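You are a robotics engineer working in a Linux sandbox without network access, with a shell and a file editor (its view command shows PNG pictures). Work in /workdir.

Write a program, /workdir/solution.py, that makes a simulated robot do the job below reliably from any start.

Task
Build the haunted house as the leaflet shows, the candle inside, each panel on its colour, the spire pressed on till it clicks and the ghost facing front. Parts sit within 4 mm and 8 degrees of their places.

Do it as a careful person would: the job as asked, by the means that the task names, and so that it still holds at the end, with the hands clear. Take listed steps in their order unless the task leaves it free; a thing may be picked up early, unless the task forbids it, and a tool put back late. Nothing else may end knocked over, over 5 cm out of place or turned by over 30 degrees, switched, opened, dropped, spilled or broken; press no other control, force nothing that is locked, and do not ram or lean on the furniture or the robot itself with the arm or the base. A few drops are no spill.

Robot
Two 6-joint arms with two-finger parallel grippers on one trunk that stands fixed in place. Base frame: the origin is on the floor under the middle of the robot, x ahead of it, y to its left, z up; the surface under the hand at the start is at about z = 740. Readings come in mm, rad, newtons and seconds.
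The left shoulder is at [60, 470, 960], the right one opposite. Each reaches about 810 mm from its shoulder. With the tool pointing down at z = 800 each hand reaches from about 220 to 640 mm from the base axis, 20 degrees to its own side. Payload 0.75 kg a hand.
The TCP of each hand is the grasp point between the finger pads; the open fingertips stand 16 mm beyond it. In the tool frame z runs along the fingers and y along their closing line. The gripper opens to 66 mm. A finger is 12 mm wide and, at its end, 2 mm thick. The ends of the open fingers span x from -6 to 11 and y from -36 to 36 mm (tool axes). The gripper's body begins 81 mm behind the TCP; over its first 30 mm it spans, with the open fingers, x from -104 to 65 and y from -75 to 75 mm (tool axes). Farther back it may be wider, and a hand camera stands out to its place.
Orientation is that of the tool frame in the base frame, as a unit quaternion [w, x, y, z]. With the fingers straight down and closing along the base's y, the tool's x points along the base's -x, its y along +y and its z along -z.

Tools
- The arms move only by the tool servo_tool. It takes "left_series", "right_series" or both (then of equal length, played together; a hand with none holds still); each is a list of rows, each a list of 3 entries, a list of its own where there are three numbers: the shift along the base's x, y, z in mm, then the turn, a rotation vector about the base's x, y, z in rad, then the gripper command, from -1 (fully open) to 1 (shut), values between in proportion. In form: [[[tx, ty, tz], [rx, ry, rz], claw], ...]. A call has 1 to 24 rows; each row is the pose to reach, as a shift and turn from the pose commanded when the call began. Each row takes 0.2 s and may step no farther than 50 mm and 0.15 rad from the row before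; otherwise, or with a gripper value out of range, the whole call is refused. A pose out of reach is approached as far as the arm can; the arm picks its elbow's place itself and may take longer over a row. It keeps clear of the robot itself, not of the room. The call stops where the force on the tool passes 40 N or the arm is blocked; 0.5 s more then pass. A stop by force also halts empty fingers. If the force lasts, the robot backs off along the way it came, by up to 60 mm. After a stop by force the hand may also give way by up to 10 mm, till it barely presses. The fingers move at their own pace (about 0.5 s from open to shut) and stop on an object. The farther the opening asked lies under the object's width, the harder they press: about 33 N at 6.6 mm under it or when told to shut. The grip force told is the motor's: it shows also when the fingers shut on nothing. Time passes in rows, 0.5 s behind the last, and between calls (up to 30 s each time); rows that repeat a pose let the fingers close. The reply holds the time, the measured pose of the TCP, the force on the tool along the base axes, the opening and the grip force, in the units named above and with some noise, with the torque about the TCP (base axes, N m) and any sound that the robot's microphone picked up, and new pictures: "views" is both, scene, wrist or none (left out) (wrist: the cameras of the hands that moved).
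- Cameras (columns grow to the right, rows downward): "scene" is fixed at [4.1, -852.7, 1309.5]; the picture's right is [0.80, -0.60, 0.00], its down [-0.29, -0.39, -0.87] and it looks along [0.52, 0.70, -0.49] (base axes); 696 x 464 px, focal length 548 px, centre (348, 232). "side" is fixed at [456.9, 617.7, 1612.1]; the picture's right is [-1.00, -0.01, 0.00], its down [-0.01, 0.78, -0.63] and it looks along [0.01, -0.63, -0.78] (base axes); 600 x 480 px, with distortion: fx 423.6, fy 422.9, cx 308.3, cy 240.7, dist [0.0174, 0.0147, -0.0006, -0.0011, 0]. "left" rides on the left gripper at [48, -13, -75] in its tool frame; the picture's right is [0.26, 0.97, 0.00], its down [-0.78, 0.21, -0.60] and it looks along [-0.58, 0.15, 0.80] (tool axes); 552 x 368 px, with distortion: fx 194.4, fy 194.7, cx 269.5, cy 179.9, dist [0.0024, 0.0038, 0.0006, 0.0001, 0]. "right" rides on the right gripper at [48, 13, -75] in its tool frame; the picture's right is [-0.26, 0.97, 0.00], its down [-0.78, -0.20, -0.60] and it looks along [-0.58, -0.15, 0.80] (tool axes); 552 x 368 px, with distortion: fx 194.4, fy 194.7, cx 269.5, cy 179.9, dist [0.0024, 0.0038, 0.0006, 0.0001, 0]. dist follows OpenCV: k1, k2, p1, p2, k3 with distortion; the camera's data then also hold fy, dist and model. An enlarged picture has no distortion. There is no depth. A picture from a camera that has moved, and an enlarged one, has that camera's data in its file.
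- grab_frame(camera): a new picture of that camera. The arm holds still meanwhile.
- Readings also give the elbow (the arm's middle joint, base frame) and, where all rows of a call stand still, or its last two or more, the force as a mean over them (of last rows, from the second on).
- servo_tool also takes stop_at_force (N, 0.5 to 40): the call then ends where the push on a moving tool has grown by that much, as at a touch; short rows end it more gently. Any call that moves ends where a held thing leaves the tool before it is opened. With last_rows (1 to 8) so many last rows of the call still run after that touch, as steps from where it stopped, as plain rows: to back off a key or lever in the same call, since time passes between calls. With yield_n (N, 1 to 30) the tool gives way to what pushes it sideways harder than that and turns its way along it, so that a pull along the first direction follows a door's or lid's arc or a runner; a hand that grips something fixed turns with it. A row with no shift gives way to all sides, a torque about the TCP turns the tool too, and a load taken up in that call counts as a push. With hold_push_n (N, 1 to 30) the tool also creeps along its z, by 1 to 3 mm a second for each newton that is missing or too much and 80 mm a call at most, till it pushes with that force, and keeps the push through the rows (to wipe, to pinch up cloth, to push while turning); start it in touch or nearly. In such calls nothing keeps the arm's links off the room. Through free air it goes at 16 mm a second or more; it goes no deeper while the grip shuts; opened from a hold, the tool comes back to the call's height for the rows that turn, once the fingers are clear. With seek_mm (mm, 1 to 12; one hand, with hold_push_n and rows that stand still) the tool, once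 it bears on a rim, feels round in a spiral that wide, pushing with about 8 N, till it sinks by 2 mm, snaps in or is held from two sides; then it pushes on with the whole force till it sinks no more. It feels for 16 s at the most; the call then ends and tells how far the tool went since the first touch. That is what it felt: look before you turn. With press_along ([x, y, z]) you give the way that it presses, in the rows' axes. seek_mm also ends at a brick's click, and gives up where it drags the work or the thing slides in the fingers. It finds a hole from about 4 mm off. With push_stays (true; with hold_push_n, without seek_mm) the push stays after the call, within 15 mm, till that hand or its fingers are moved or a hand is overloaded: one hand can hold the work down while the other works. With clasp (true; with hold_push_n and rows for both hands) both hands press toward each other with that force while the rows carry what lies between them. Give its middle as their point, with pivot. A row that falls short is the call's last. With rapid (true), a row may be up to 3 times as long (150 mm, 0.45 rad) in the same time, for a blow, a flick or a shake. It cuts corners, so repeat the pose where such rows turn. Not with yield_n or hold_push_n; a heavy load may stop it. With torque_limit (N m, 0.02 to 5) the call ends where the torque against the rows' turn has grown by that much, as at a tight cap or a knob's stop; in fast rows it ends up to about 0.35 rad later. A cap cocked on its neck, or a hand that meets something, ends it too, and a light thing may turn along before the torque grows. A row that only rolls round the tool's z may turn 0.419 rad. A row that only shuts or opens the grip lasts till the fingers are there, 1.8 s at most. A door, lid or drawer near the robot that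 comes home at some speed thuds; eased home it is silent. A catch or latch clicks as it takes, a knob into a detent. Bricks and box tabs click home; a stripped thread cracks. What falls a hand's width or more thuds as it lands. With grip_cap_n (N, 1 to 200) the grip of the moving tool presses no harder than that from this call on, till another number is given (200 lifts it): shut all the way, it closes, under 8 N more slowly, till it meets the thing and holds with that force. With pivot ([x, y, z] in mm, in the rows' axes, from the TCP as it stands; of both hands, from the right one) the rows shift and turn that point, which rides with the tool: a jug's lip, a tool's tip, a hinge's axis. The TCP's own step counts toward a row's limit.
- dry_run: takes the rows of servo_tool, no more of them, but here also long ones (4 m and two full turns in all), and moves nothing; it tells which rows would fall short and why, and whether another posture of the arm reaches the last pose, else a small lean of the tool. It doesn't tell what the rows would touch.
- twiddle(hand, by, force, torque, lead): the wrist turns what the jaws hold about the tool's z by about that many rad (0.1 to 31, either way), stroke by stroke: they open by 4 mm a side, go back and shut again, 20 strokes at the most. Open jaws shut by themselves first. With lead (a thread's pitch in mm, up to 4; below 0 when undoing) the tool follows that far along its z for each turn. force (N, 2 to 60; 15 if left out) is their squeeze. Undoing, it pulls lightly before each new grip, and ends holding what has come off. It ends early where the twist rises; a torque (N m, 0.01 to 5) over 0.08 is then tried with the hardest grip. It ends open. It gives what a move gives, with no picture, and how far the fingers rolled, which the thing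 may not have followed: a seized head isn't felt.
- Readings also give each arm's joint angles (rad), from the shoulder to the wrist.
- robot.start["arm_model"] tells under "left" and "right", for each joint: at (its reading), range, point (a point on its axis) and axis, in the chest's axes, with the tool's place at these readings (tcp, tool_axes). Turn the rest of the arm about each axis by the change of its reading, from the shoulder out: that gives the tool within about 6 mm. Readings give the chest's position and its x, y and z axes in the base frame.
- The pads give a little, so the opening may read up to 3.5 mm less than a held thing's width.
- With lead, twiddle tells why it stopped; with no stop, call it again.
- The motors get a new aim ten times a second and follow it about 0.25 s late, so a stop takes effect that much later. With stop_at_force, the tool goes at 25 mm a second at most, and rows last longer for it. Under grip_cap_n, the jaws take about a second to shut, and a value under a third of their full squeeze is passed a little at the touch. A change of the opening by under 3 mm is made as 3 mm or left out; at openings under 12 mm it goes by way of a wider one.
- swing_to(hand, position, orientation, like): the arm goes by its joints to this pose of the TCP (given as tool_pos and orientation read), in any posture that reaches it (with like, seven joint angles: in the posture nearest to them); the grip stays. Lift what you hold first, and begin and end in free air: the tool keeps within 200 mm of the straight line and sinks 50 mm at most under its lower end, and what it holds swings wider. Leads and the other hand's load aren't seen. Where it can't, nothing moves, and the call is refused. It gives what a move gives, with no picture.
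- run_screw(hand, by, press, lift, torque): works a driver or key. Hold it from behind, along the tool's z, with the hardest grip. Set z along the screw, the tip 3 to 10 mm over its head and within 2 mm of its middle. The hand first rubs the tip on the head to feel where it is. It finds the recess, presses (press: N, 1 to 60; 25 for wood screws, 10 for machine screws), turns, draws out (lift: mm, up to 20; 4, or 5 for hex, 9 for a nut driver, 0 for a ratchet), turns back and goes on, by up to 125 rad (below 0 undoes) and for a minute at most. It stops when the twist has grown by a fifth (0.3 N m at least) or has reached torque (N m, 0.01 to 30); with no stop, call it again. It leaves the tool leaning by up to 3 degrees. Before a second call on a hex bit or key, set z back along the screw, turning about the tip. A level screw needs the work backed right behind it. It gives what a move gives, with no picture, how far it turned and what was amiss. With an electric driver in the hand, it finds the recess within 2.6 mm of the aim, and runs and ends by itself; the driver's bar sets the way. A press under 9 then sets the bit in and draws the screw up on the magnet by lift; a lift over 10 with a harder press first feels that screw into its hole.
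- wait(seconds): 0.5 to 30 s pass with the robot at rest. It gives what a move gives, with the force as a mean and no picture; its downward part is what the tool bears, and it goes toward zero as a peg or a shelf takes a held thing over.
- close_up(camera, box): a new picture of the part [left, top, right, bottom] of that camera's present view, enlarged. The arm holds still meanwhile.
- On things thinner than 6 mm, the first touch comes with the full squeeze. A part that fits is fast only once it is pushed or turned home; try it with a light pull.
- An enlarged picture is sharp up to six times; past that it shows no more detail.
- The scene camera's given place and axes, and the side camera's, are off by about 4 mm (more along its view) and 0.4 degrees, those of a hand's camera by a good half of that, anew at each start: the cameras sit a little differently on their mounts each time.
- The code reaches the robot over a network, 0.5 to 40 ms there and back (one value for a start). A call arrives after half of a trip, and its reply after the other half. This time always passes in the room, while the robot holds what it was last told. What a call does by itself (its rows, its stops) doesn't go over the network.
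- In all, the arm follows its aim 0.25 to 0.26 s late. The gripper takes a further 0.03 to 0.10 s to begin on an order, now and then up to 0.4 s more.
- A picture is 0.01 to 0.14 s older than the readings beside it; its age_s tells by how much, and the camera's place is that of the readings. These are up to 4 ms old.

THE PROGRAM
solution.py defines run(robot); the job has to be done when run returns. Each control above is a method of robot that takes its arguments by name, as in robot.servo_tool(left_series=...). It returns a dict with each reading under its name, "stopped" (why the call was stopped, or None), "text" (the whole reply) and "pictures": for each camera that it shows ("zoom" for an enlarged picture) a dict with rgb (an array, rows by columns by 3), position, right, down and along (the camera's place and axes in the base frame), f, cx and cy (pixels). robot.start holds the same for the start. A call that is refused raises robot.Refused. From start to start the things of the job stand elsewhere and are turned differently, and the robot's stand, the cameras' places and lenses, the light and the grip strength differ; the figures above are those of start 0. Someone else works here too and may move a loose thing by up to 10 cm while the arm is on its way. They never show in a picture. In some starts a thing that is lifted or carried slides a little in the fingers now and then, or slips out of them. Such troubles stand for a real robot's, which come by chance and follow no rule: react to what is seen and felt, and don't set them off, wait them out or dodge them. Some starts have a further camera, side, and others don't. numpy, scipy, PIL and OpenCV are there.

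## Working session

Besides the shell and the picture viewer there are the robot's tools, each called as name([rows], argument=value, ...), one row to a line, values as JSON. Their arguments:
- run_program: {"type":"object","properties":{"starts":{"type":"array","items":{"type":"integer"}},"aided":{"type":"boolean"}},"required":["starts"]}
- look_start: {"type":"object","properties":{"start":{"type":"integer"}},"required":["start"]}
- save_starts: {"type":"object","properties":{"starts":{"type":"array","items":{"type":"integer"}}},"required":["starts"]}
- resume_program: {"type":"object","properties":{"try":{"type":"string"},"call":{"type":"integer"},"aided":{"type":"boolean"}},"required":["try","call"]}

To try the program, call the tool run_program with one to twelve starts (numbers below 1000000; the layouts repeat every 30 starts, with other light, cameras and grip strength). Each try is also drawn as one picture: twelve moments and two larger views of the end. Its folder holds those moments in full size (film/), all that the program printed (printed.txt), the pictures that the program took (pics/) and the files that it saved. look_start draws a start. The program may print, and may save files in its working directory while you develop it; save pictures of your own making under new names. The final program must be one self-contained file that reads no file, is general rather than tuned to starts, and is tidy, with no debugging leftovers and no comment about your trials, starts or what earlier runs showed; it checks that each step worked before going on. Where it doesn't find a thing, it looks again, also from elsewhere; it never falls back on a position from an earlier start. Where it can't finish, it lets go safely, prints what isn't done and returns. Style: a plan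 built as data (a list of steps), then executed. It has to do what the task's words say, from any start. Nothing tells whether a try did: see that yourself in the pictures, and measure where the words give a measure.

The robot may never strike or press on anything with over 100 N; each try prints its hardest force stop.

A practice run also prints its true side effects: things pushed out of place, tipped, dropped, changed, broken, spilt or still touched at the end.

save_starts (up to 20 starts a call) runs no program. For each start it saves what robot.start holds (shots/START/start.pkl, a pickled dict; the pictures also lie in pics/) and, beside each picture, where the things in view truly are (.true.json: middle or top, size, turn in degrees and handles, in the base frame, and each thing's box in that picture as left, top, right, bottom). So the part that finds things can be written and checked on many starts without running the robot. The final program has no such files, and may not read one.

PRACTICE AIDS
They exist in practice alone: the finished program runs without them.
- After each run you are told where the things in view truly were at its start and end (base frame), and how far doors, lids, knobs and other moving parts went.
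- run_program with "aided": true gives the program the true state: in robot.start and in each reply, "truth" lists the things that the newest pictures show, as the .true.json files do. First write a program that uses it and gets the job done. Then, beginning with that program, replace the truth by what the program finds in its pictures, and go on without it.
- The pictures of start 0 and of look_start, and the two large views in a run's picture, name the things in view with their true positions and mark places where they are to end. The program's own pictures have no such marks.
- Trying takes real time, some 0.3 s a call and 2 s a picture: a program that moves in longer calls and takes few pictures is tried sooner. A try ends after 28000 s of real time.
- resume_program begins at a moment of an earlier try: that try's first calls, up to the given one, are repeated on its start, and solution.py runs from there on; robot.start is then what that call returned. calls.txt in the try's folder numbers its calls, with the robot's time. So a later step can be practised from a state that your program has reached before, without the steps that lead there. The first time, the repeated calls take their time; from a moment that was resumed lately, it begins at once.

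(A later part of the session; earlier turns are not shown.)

View /tmp/m1.png

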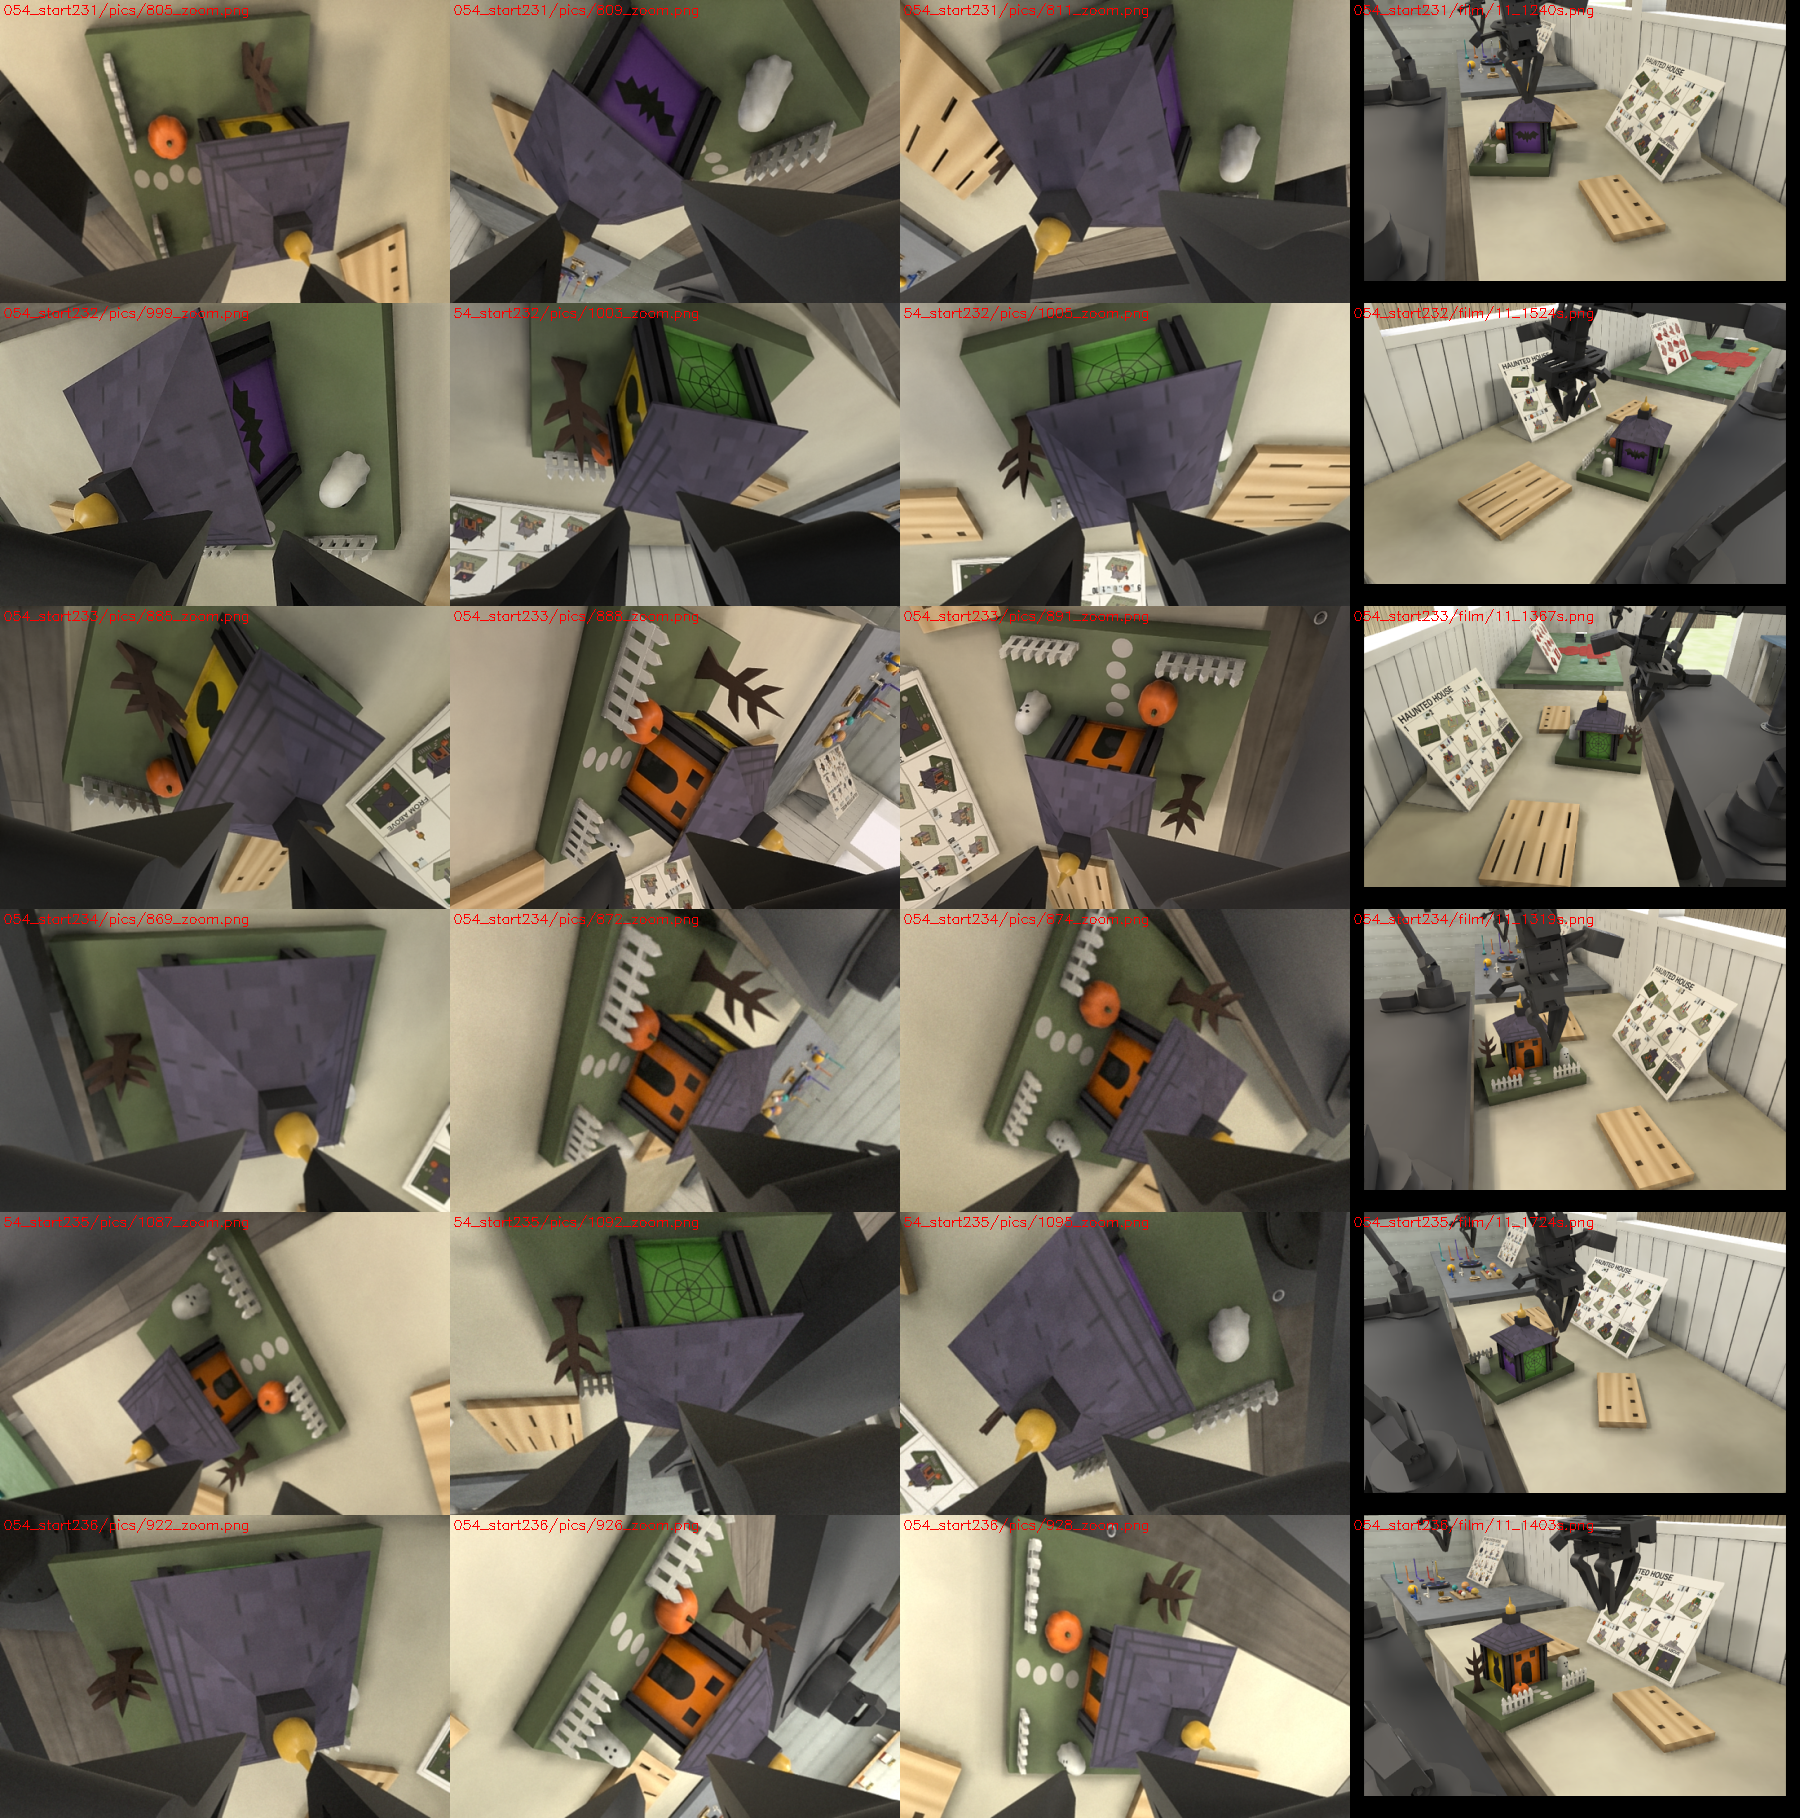

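View /tmp/m2.png

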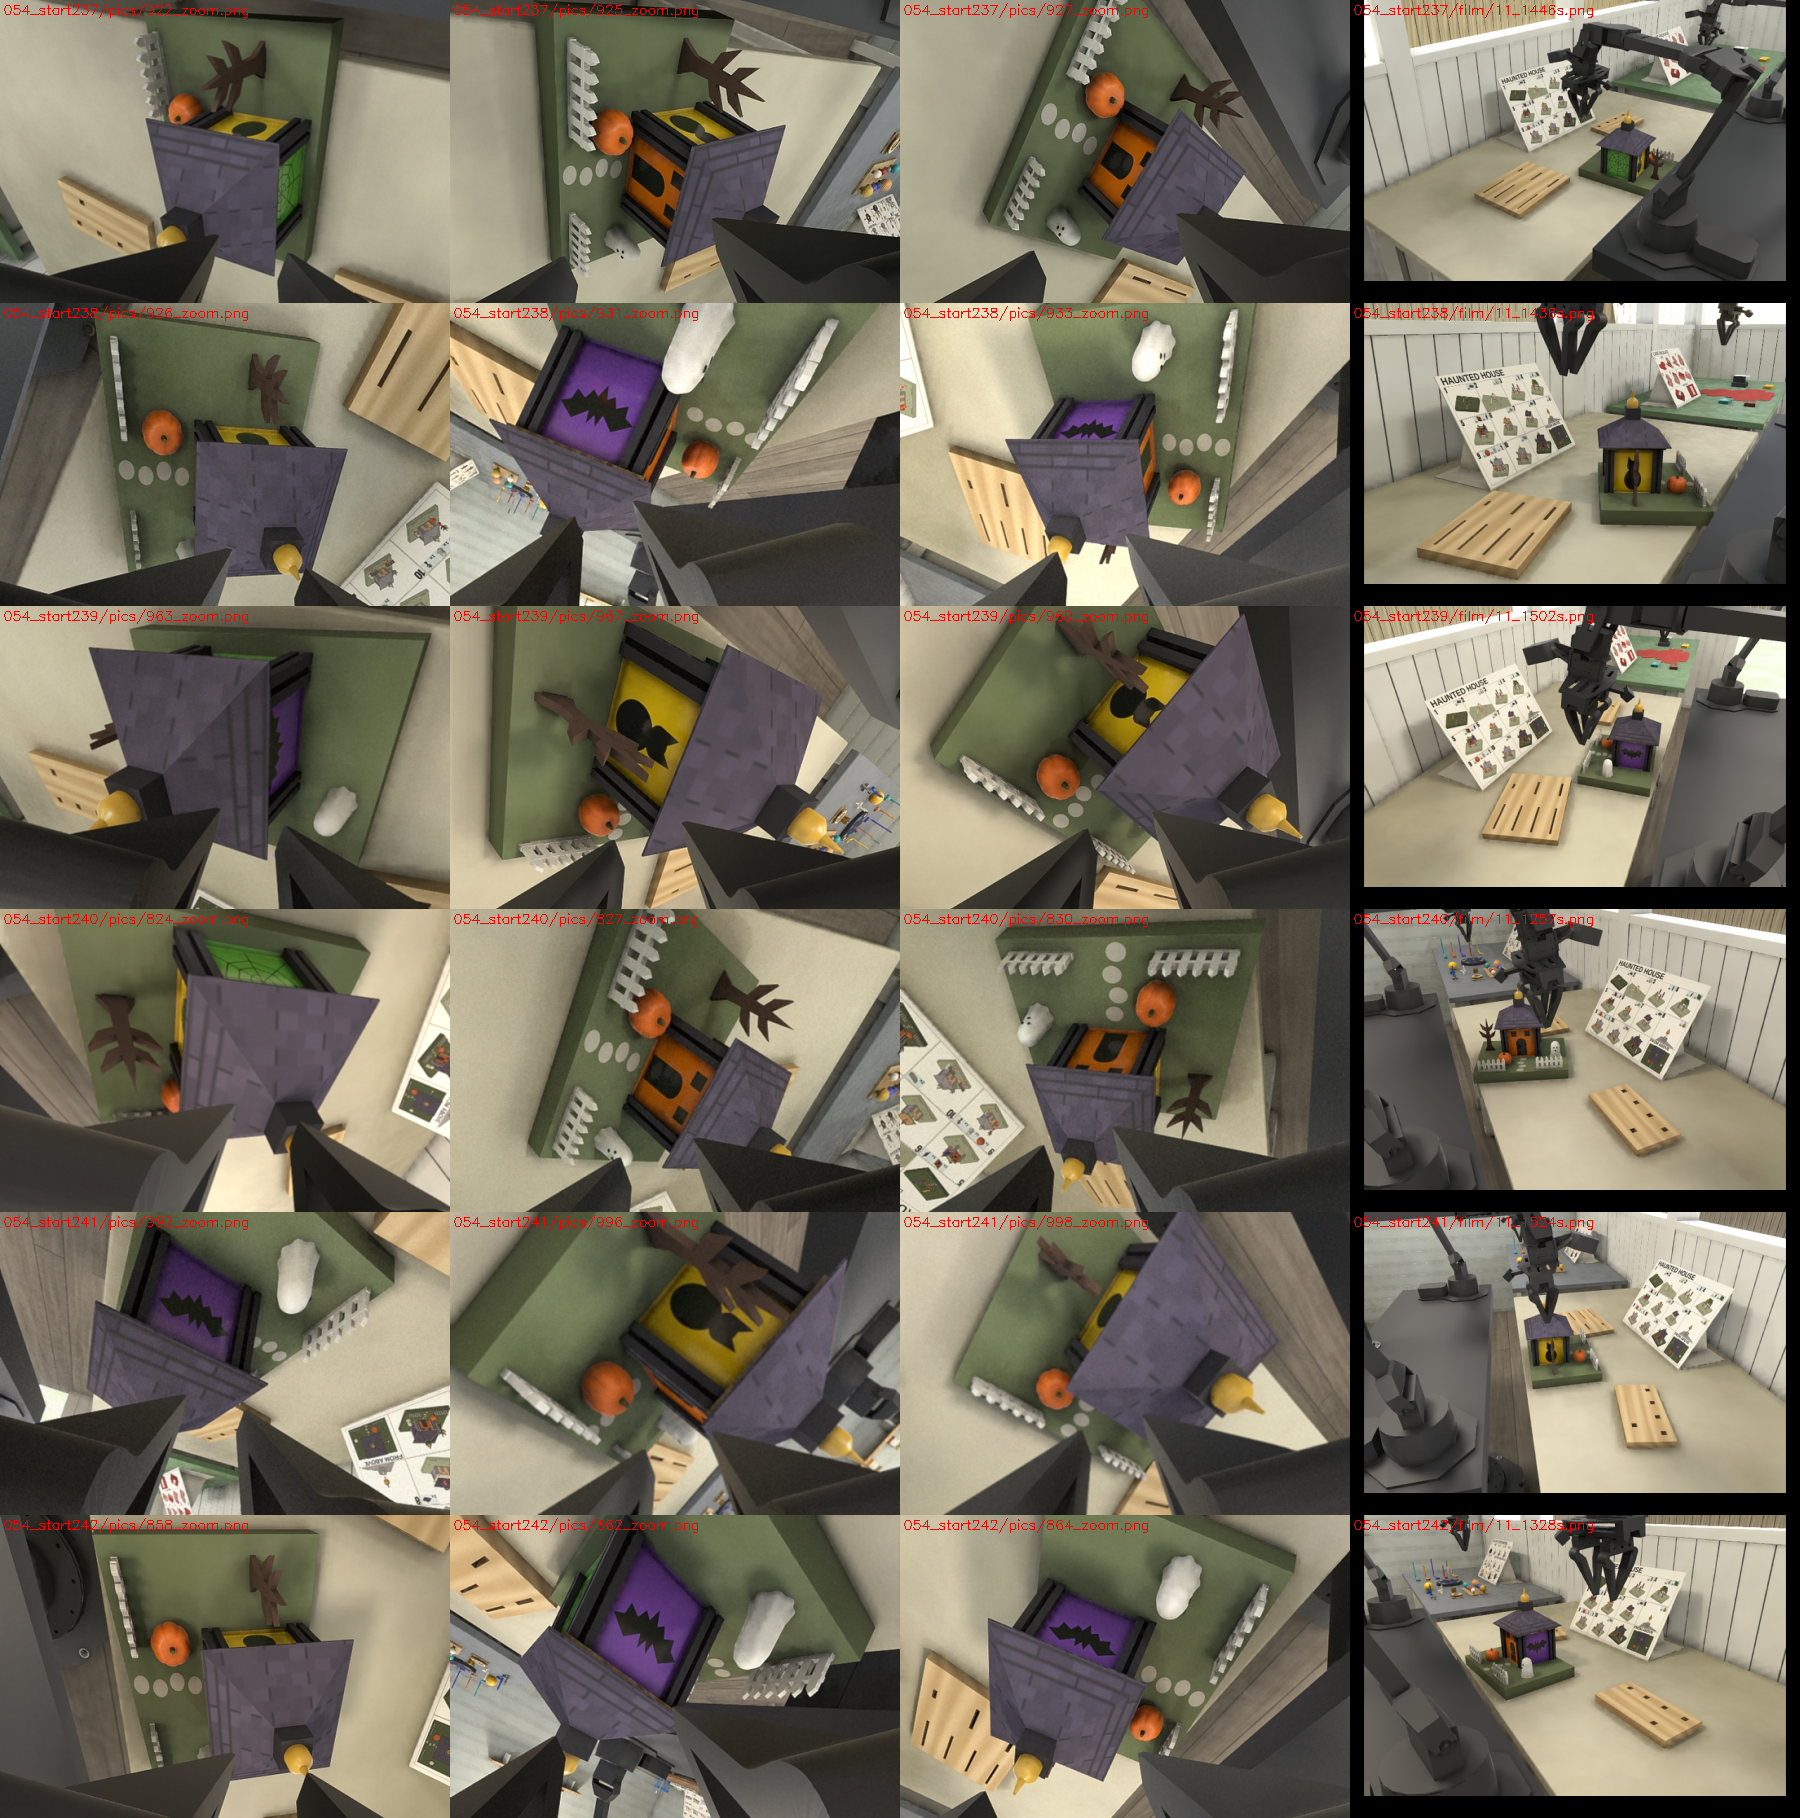

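View /workdir/runs/054_start241/film.png

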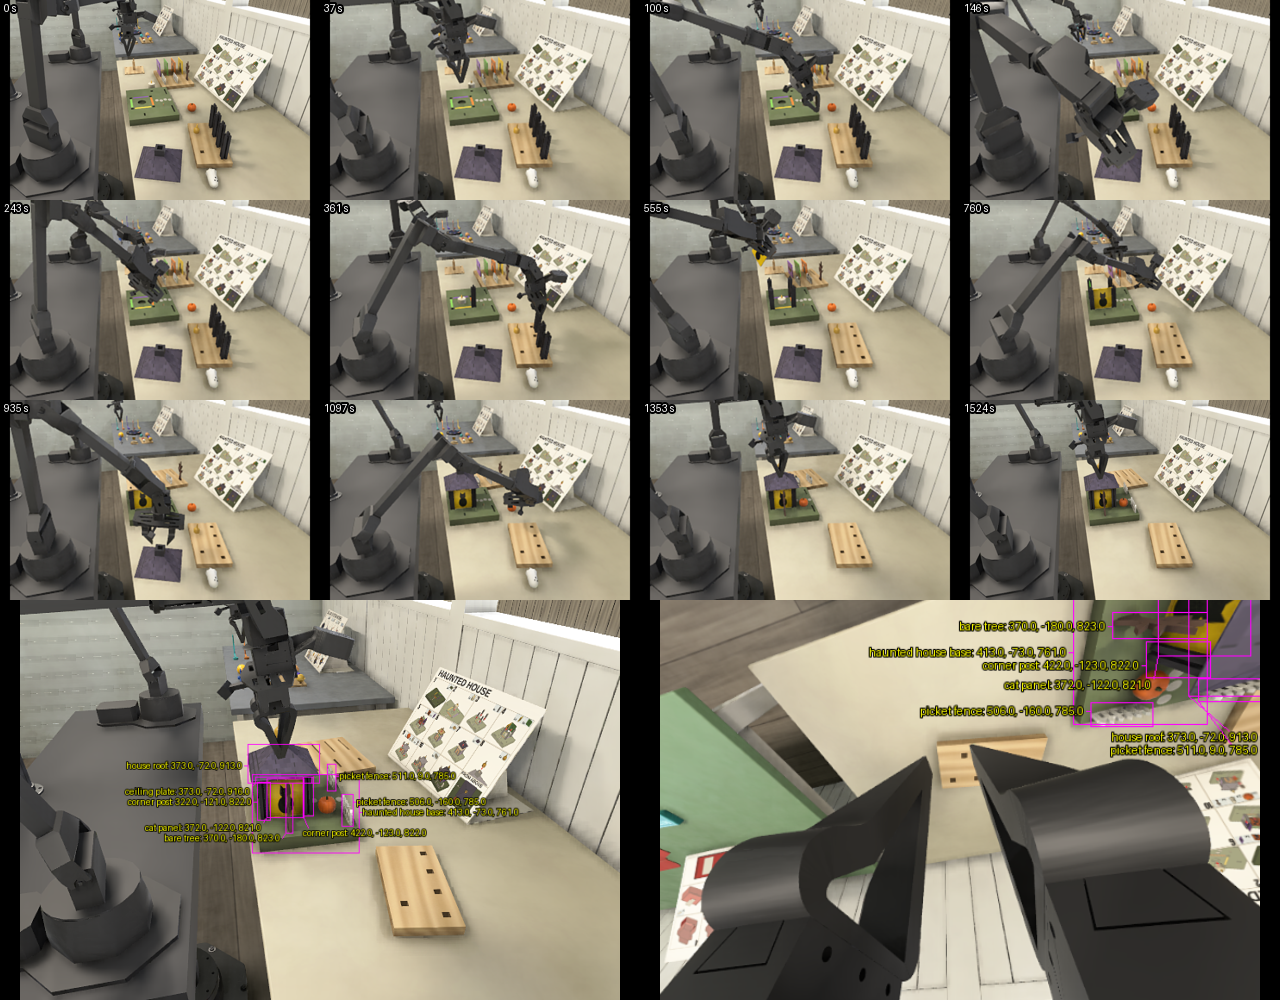

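```bash
cd /workdir; head -5 runs/054_start241/calls.txt | cut -c1-250; for s in $(seq 231 242); do echo -n "$s clicks: "; grep -ci "click" runs/054_start$s/calls.txt | tr '\n' ' '; echo -n "thuds: "; grep -ci "thud" runs/054_start$s/calls.txt; done; grep -n "click\|\.fast" solution.py; cmp solution.py dev/final_054.py && cmp solution.py runs/054_start242/solution.py && echo same
```

```text
1 0.9 s swing_to
2 1.6 s swing_to
3 5.8 s servo_tool
4 10.3 s servo_tool
5 11.3 s servo_tool
231 clicks: 0 thuds: 0
232 clicks: 0 thuds: 0
233 clicks: 0 thuds: 0
234 clicks: 0 thuds: 0
235 clicks: 0 thuds: 0
236 clicks: 0 thuds: 0
237 clicks: 0 thuds: 0
238 clicks: 0 thuds: 0
239 clicks: 0 thuds: 0
240 clicks: 0 thuds: 0
241 clicks: 0 thuds: 0
242 clicks: 0 thuds: 0
512:        self.home, self.missed, self.fast = None, False, False
653:        self.claw, self.stopped, self.clicked = -1.0, None, False
751:        self.clicked |= any(sound in reply['text'] for sound in ('snap', 'click'))
2348:        """Presses the held thing down until it clicks, or until the force is up to so many newtons."""
2350:            if not arm.clicked and arm.force[2] < most:
2352:        return arm.clicked
2355:        host, spot, hold.arm.clicked = thing.holder, thing.local, False
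2357:        thing.fast = self.press(hold.arm, 28)
2361:        thing, arm.clicked = arm.held, False
2363:        thing.fast = bool(entry and thing.model.snap) and self.press(arm, 22)
2461:        if not thing.found or thing.missed or thing.holder in self.scene.arms or thing.model.snap and not thing.fast:
same
```

```bash
cd /workdir && cat dev/fake.py | head -60; cat dev/refit.py | head -50; sed -n 1,119p src/e_scene.py; ls runs/054_start236/pics | tail -12; cat runs/054_start236/pics/928_zoom.json
```

```text
from dbg import *
class Fake:
    "perfect arms, blank pictures"
    class Refused(Exception): pass
    def __init__(s,n):
        s.start=pickle.load(open(f'/workdir/shots/{n}/start.pkl','rb')); s.r={k:v for k,v in s.start.items() if k.startswith(('left','right'))}; s.calls=0; s.rows=0
    def bind(s,sc): s.sc=sc; s.cmd={a.side:a.command for a in sc.arms}
    def reply(s,side,claw=None):
        a=[a for a in s.sc.arms if a.side==side][0]; q=a.chain.angles(s.cmd[side]); T=a.chain.forward(q)
        s.r.update({side+'_joint angles':np.insert(q,2,0),side+'_tool_pos':T[:3,3],side+'_orientation':np.roll(Rotation.from_matrix(T[:3,:3]).as_quat(),1)})
        if claw is not None: s.r[side+'_opening']=33*(1-claw)
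        s.calls+=1
        return dict(s.r,stopped=None,text='')
    def swing_to(s,hand,position,orientation,like):
        s.cmd[hand]=pose(position,Rotation.from_quat(np.roll(orientation,-1)).as_matrix()); return s.reply(hand)
    def servo_tool(s,left_series=None,right_series=None,**k):
        side='left' if left_series else 'right'; rows=left_series or right_series; p,r,c=rows[-1]; T=s.cmd[side]; s.rows+=len(rows)
        s.cmd[side]=pose(T[:3,3]+p,rotation(r)@T[:3,:3]); return s.reply(side,c)
Arm.band=lambda self,q: np.zeros((2,6))
"refits logged pictures: refit.py run [minpic]"
from dbg import *
import sys,re
K=kit(); K['ghost']=ghost_model(True)
def refit(run,n,name,cov=np.diag(spread(1.5,1.5,1.5,1.5)**2)):
    p=saved(run,n); th=p.d['things']
    sc=[(None,th[m],K[m]) for m in th if m!=name]+p.hands
    return p,p.fit([(np.eye(4),K[name])],th[name],cov,sc)
if __name__=='__main__':
  for run in sys.argv[1:]:
    text=open(glob.glob(f'/workdir/runs/{run}/log.txt')[0]).read(); text=text[text.index('====='):]
    out={}
    for n,name,sh in dict(((n,name),(n,name,sh)) for n,name,sh in re.findall(r' p(\d+) \w (.*?) sh (\S+)',text)).values():
        if name=='base': continue
        p,f=refit(run,int(n),name); out.setdefault(name,[]).append('%s:%s>%.2f/%d'%(n,sh[1:],f.share,f.count))
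    for k,v in out.items(): print(run,k,' '.join(v))


# ---------------------------------------------------------------- the scene

class Space:
    """Obstacles: some posed models, a floor, the robot's stand and the leaflet leaning back behind the things."""

    def __init__(self, posed, floor=TABLE_Z, back=np.inf):
        self.points = np.concatenate([np.zeros((0, 3))] + [apply(T, model.cloud) for T, model in posed]).T
        self.broad = [(inverse(T), solid) for T, model in posed for solid in model.solids if solid.radius > 60]
        self.floor, self.back = floor, back

    def leeway(self, poses, model):
        """How far a model in these poses keeps from the floor, the leaflet and the robot's stand and shoulders."""
        x, y, z = (poses[..., k, :3] @ model.corners.T + poses[..., k, 3:] for k in range(3))
        rooms = [z - self.floor, self.back - x + 0.52 * (z - TABLE_Z), np.maximum(x - 180, z - 865),
                 np.maximum(np.hypot(x - 60, np.abs(y) - 470) - 85, z - 1005), x - 60 + 1000 * (model is FOREARM)]
        return np.min(rooms, axis=0).min(-1)

    def clearance(self, body, enough=15.0):
        """How far these posed models keep from the obstacles; at most enough."""
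        least = enough
        for T, model in body:
            corners = apply(T, model.corners)
            low, high = corners.min(0), corners.max(0)
            least = min(least, self.leeway(T, model))
            near = ((self.points > low[:, None] - least) & (self.points < high[:, None] + least)).all(0)
            if near.any():
                near = T[:3, :3].T @ (self.points[:, near] - T[:3, 3:])
                for solid in model.solids:
                    close = (np.abs(near - solid.middle[:, None]) < solid.half[:, None] + least).all(0)
                    if close.any():
                        least = min(least, solid.distance(near[:, close].T).min())
                for view, solid in self.broad:
                    least = min(least, solid.distance(apply(view, corners)).min())
            if least < 0:
                break
        return least


TABLE_X, TABLE_Y = (185, 740), (-680, 680)
FIT_NOISE = spread(0.15, 0.15, 0.06, 0.06)
IN_RACK = spread(0.7, 0.4, 2.2, 2)


class Scene:
    """The arms and the things, and looking at them."""

    def __init__(self, robot):
        self.robot, self.belief = robot, Belief()
        self.arms = [Arm(robot, self.belief, side) for side in ('left', 'right')]
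        self.arms[0].mate, self.arms[1].mate = self.arms[::-1]
        self.things = {name: Thing(self.belief, name, model) for name, model in kit().items()}
        self.floor, self.front, self.back = TABLE_Z + 145, TABLE_X[0], np.inf
        for rack, parts in RACKED.items():
            for name, place in parts.items():
                self.things[name].put(self.things[rack], pose(place), IN_RACK)
                self.things[name].haunts[self.things[rack]] = pose(place)
        self.things['ghost'].haunts[self.things['post rack']] = pose(SPARE_HOLE)

    def present(self, but=()):
        return [thing for thing in self.things.values() if thing.found and thing not in but]

    def family(self, thing):
        """The thing and all that rides on it."""
        children = [child for child in self.things.values() if child.placed and child.holder is thing]
        return [thing] + [member for child in children for member in self.family(child)]

    def parts(self, thing):
        """The models of a thing's family, posed in its frame."""
        frame = inverse(thing.pose)
        return [(frame @ member.pose, member.model) for member in self.family(thing)]

    def space(self, but=(), more=()):
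        """The obstacles that stand still."""
        standing = [(thing.pose, thing.model) for thing in self.present(but) if thing.holder not in self.arms]
        return Space(standing + list(more), self.floor, self.back)

    def scenery(self, viewer, but=()):
        other = viewer.mate
        return ([(thing, thing.pose, thing.model) for thing in self.present(but)] + [(other, *limb) for limb in other.body(other.q)]
                + [(viewer, viewer.pose, fingers_model(round(viewer.opening)))])

    def picture(self, arm, points=None):
        """A picture of this hand's camera, enlarged on these points up to some three pixels a millimetre."""
        lens = arm.lens
        size = np.array(lens['rgb'].shape[1::-1])
        low, high = np.zeros(2), size
        if points is not None:
            seen = apply(inverse(arm.pose @ arm.eye), points)
            pixels = np.clip([lens['cx'], lens['cy']] + lens['f'] * seen[:, :2] / np.maximum(seen[:, 2:], 5), 0, size)
            least = max(1 / 6, lens['f'] / max(seen[:, 2].mean(), 5) / 3)
            extent = size * min(max(((np.ptp(pixels, axis=0) + 16) / size).max(), least), 1)
            low = np.clip((pixels.min(0) + pixels.max(0) - extent) / 2, 0, size - extent)
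            high = low + extent
        box = [int(round(v)) for v in (*low, *high)]
        return Picture(arm, self.robot.close_up(camera=arm.side, box=box)['pictures']['zoom'])

    def relation(self, picture, thing):
        """How the filter's errors move the thing against the camera, in its own frame."""
        return adjoint(inverse(thing.pose)) @ (thing.jacobian() - picture.arm.jacobian(of_camera=True))

    def fit(self, picture, thing, laden=False):
        """Fits a thing, alone or with all that rides on it, within what is believed."""
        H, parts, others = self.relation(picture, thing), self.parts(thing), self.scenery(picture.arm, self.family(thing))
        cover, count = H @ self.belief.cover @ H.T + np.diag(4 * FIT_NOISE ** 2), len(parts) if laden else 1
        return picture.fit(parts[:count], thing.pose, cover,
                           lambda T: others + [(None, T @ local, model) for local, model in parts[count:]])

    def take(self, picture, thing, fit):
        """Takes a fit into the filter. A model's size is a little off, which tells most along the view."""
        points = fit.edges.points[fit.good]
        middle, size = points.mean(0), max(4 * points.std(0).max(), 10)
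        ray = middle - (inverse(thing.pose) @ picture.pose)[:3, 3]
        noise = np.diag(FIT_NOISE ** 2 + np.r_[0, 0, 0, [(0.4 / size) ** 2] * 3])
        noise[:3, :3] += np.outer(ray, ray) * (0.3 / size) ** 2
        shift = adjoint(pose(middle))
        self.belief.correct(self.relation(picture, thing), fit.twist, fit.information,
                            shift @ noise @ shift.T * (1 + 10 * max(0.95 - fit.share, 0)) ** 2)
913_zoom.json
913_zoom.png
914_zoom.json
914_zoom.png
918_zoom.json
918_zoom.png
922_zoom.json
922_zoom.png
926_zoom.json
926_zoom.png
928_zoom.json
928_zoom.png
{"position": [325.8, -197.6, 1224.2], "right": [-0.354, 0.8748, 0.3309], "down": [0.7954, 0.0954, 0.5984], "along": [0.4919, 0.475, -0.7296], "f": 416.7, "cx": 247.2, "cy": 386.5, "age_s": 0.04}
```

```bash
cd /workdir && grep -n "def pumpkin\|def spire\|def base\|def roof\|def fence" -A16 src/b_models.py | head -130; grep -n "def track" -A30 src/g_find.py; grep -n "class Picture" -A40 src/*.py | head -70
```

```text
88:def base_model():
89-    solids = [block((280, 220), -32, 0, LAWN), lathe([(-1, 19.8), (0.02, 19.8)], (57, 61, 42), (0, 40), sides=32),
90-              lathe([(0, 3), (7, 3), (11, 1.5)], (173, 150, 100), (-50, -56), sides=12, sharp=False)]
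91-    solids += holes((12.8, 12.8), [(-50, -10), (50, -10), (-50, 90), (50, 90), (106, -25.6)])
92-    solids += holes((20.8, 6.8), [(-108, 40)]) + holes((56.8, 6.8), [(-85, -95), (85, -95)])
93-    solids += [block((76, 10), -1, 0.3, ORANGE, (0, -10)), block((76, 10), -1, 0.3, GREEN, (0, 90)),
94-               block((10, 76), -1, 0.3, YELLOW, (-50, 40)), block((10, 76), -1, 0.3, PURPLE, (50, 40))]
95-    solids += [lathe([(-1, 11), (0.3, 11)], STONE, at, squash=8.5 / 11)
96-               for at in ((3, -34.5), (-3, -55.5), (3, -76.5), (-3, -97.5))]
97-    return Model(solids)
98-
99-
100-def candle_model():
101-    return Model([lathe([(0, 17), (2, 19), (34.5, 19), (36, 17.5)], WAX, sides=32),
102-                  lathe([(36, 2.1), (42, 4.2), (50, 2.4), (55, 0.4)], FLAME, sides=12)],
103-                 0, 14, grasps([(0, 28)], 38), (0, 90), stands=True)
104-
--
126:def roof_model():
127-    return Model([loft([(0, 148, 148), (46, 32, 32)], SLATE), block((32, 32), 46, 70, BLACK)] + holes((16.8, 16.8), [(0, 0)], 70),
128-                 4, 82, grasps([(0, 59)], 32), bother=15)
129-
130-
131:def spire_model():
132-    return Model([lathe([(0, 11.7), (14.5, 12), (18, 9.5), (22.5, 3.7)], GOLD), lathe([(22.5, 3.7), (40, 1.2)], GOLD, sides=12)],
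133-                 0, 13, grasps([(0, 15.5)], 24), (0, 90), stands=True, snap=4, tips=grasps([(0, 33)], 7, range(-50, 51, 10), short=3))
134-
135-
136:def pumpkin_model():
137-    body = [(0, 12), (1.5, 15), (7, 18.7), (13, 20.3), (20, 20.3), (27, 18.7), (31.5, 15), (32.6, 11)]
138-    return Model([lathe(body, RIND), lathe([(32.6, 2.9), (40, 2)], (60, 65, 35), sides=8)],
139-                 0, 12, grasps([(0, 17)], 41, short=2) + grasps([(0, 18)], 41, cost=4, short=7), (0, 90), stands=True)
140-
141-
142-FACE = np.array([(-4.5, -13.5, 39.3), (4.5, -13.5, 39.3), (0, -14.4, 29.2)])
143-
144-
145-@functools.lru_cache(None)
146-def ghost_model(faced):
147-    """With its face, its wavy hem and its square foot, or round while it is not known where the face is."""
148-    solids = [lathe([(12, 15.2), (35, 14), (42, 13.2), (48, 11.2), (52.5, 6.6), (54.3, 2.5)], WHITE)]
149-    if faced:
150-        fold = np.r_[lathe([(0, 16.1), (14, 15)]).corners, [(17.9, 0, 0), (-17.9, 0, 0)]]
151-        solids += [Solid(fold @ rot_z(k * np.pi / 4), WHITE) for k in range(4)] + [block((12, 12), -12, 0, WHITE, sharp=False)]
152-        solids += [Solid(apply(pose(at, rot_x(np.pi / 2)), lathe([(-0.4, r), (0.4, r)], sides=12).corners), HOLE)
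--
173:def fence_model():
174-    solids = [block((80, 6), 0, 5, WHITE), block((80, 6), 20.7, 25.7, WHITE), tenon(56, 6, 13, WHITE, 1.5)]
175-    solids += [loft([(0, 8.2, 5.8), (33.3, 8.2, 5.8), (39.5, 0.4, 5.8)], WHITE, (x, 0)) for x in (np.arange(6) - 2.5) * 14.05]
176-    return Model(solids, 2, 13, grasps([(0, 23)], 6) + grasps([(-14, 23), (14, 23)], 6, cost=0.35)
177-                 + grasps([(-28, 23), (28, 23)], 6, cost=0.9) + edge_grasps([(x, 13.2) for x in (-21, -7, 7, 21)], 52, 90), (0, 90))
178-
179-
180-def post_rack_model():
181-    return Model([block((230, 120), -20, 0, WOOD, (0, -35))] + holes((12.8, 12.8), [(x, 0) for x in (-87, -29, 29, 87)] + [(57, -67)]))
182-
183-
184-def panel_rack_model():
185-    return Model([block((248, 190), -20, 0, WOOD)] + holes((89.8, 4.8), [(-62, y) for y in (-72, -24, 24, 72)])
186-                 + holes((56.8, 6.8), [(62, -72), (62, 0)]) + holes((20.8, 6.8), [(62, 72)]))
187-
188-
189-def kit():
358:    def track(self, picture, thing, doubt, scales=(1, 4, 10)):
359-        """Measures a thing that may have shifted by about this much, or by a good deal more if that fits better."""
360-        scene, belief, needed = self.scene, self.scene.belief, 0.0
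361-        before, best = belief.cover, (None, belief.cover)
362-        for scale in scales if doubt.any() else (1,):
363-            belief.cover = before.copy()
364-            thing.loosen(scale * doubt)
365-            fit = scene.fit(picture, thing)
366-            if fit.sound(expected=scale <= 1) and fit.share > needed:
367-                best, needed = (fit, belief.cover), fit.share + 0.15
368-            needed = max(needed, 0.8)
369-            if needed > 1:
370-                break
371-        fit, belief.cover = best
372-        if fit:
373-            scene.take(picture, thing, fit)
374-        return bool(fit)
375-
376-    def find_face(self, picture, ghost):
377-        """Tries the ghost's turns for one at which dark eyes and mouth show with white above and below; True if that is news."""
378-        yaws = np.arange(0, 360, 3) * DEG
379-        poses = ghost.pose @ flat_poses(np.zeros((len(yaws), 3)), yaws)
380-        spots = np.array([[apply(T, FACE + height * UP) for height in (0, -5, 5)] for T in poses])
381-        rays = spots - picture.pose[:3, 3]
382-        depth = cast(picture.pose[:3, 3], unit(rays).reshape(-1, 3), self.scene.scenery(picture.arm, [ghost]))[0]
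383-        pixels = picture.pixels(apply(inverse(picture.pose), spots))
384-        shown = ((depth.reshape(rays.shape[:-1]) > np.linalg.norm(rays, axis=-1)) & picture.holds(pixels)).all(1)
385-        shown &= np.einsum('nij,kj,nki->nk', poses[:, :3, :3], unit(FACE * [1, 1, 0]), unit(rays[:, 0])) < -0.35
386-        light = sample(cv2.GaussianBlur(picture.log, (0, 0), 1.2), pixels).mean(-1)
387-        dark = np.clip(light[:, 1:].min(1) - light[:, 0], 0, 1.5)
388-        best = (shown * (dark - 0.35)).sum(1).argmax()
src/d_see.py:53:class Picture:
src/d_see.py-54-    """An enlarged picture of a hand camera; it holds while that arm stays where it is."""
src/d_see.py-55-
src/d_see.py-56-    def __init__(self, arm, data):
src/d_see.py-57-        self.arm, self.rgb = arm, data['rgb']
src/d_see.py-58-        self.f, self.centre = data['f'], np.array([data['cx'], data['cy']]) - 0.5
src/d_see.py-59-        self.size = np.array(self.rgb.shape[1::-1])
src/d_see.py-60-        self.plain = self.rgb.astype(np.float32)
src/d_see.py-61-        self.log = np.log(cv2.GaussianBlur(self.plain, (0, 0), 0.6) + BLACK_LEVEL)
src/d_see.py-62-        self.soft = cv2.blur(self.log, (5, 5))
src/d_see.py-63-        arm.refine(camera_pose(data) @ inverse(arm.mount), 1e-4)
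src/d_see.py-64-
src/d_see.py-65-    @property
src/d_see.py-66-    def pose(self):
src/d_see.py-67-        return self.arm.pose @ self.arm.eye
src/d_see.py-68-
src/d_see.py-69-    def pixels(self, seen):
src/d_see.py-70-        """Where points, given in the camera's frame, lie in the picture."""
src/d_see.py-71-        return self.centre + self.f * seen[..., :2] / np.maximum(seen[..., 2:], 1.0)
src/d_see.py-72-
src/d_see.py-73-    def holds(self, pixels, margin=2):
src/d_see.py-74-        return ((pixels > margin) & (pixels < self.size - 1 - margin)).all(-1)
src/d_see.py-75-
src/d_see.py-76-    def rays(self, pixels):
src/d_see.py-77-        return unit(np.c_[(pixels - self.centre) / self.f, np.ones(len(pixels))])
src/d_see.py-78-
src/d_see.py-79-    def outline(self, parts, T, scenery, spacing=4.0, most=700):
src/d_see.py-80-        """Points on the edges that should show of these parts, which are posed in the frame T."""
src/d_see.py-81-        view = inverse(self.pose) @ T
src/d_see.py-82-        ends, ids = [], []
src/d_see.py-83-        for local, model in parts:
src/d_see.py-84-            eye = inverse(view @ local)[:3, 3]
src/d_see.py-85-            for solid in model.solids:
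src/d_see.py-86-                if solid.sharp:
src/d_see.py-87-                    facing = np.einsum('ijk,ik->ij', solid.normals, unit(eye - solid.ends[:, 0]))
src/d_see.py-88-                    rim = (facing[:, 0] > 0) != (facing[:, 1] > 0)
src/d_see.py-89-                    crease = (facing.min(1) > 0.05) & (np.abs(np.diff(solid.normals @ (T @ local)[2, :3])[:, 0]) > 0.8)
src/d_see.py-90-                    ends.append(apply(local, solid.ends[rim | crease]))
src/d_see.py-91-                    ids += [id(solid)] * len(ends[-1])
src/d_see.py-92-        ends, ids = np.concatenate(ends), np.array(ids)
src/d_see.py-93-        drawn = np.clip(self.pixels(apply(view, ends)), -self.size, 2 * self.size)
```

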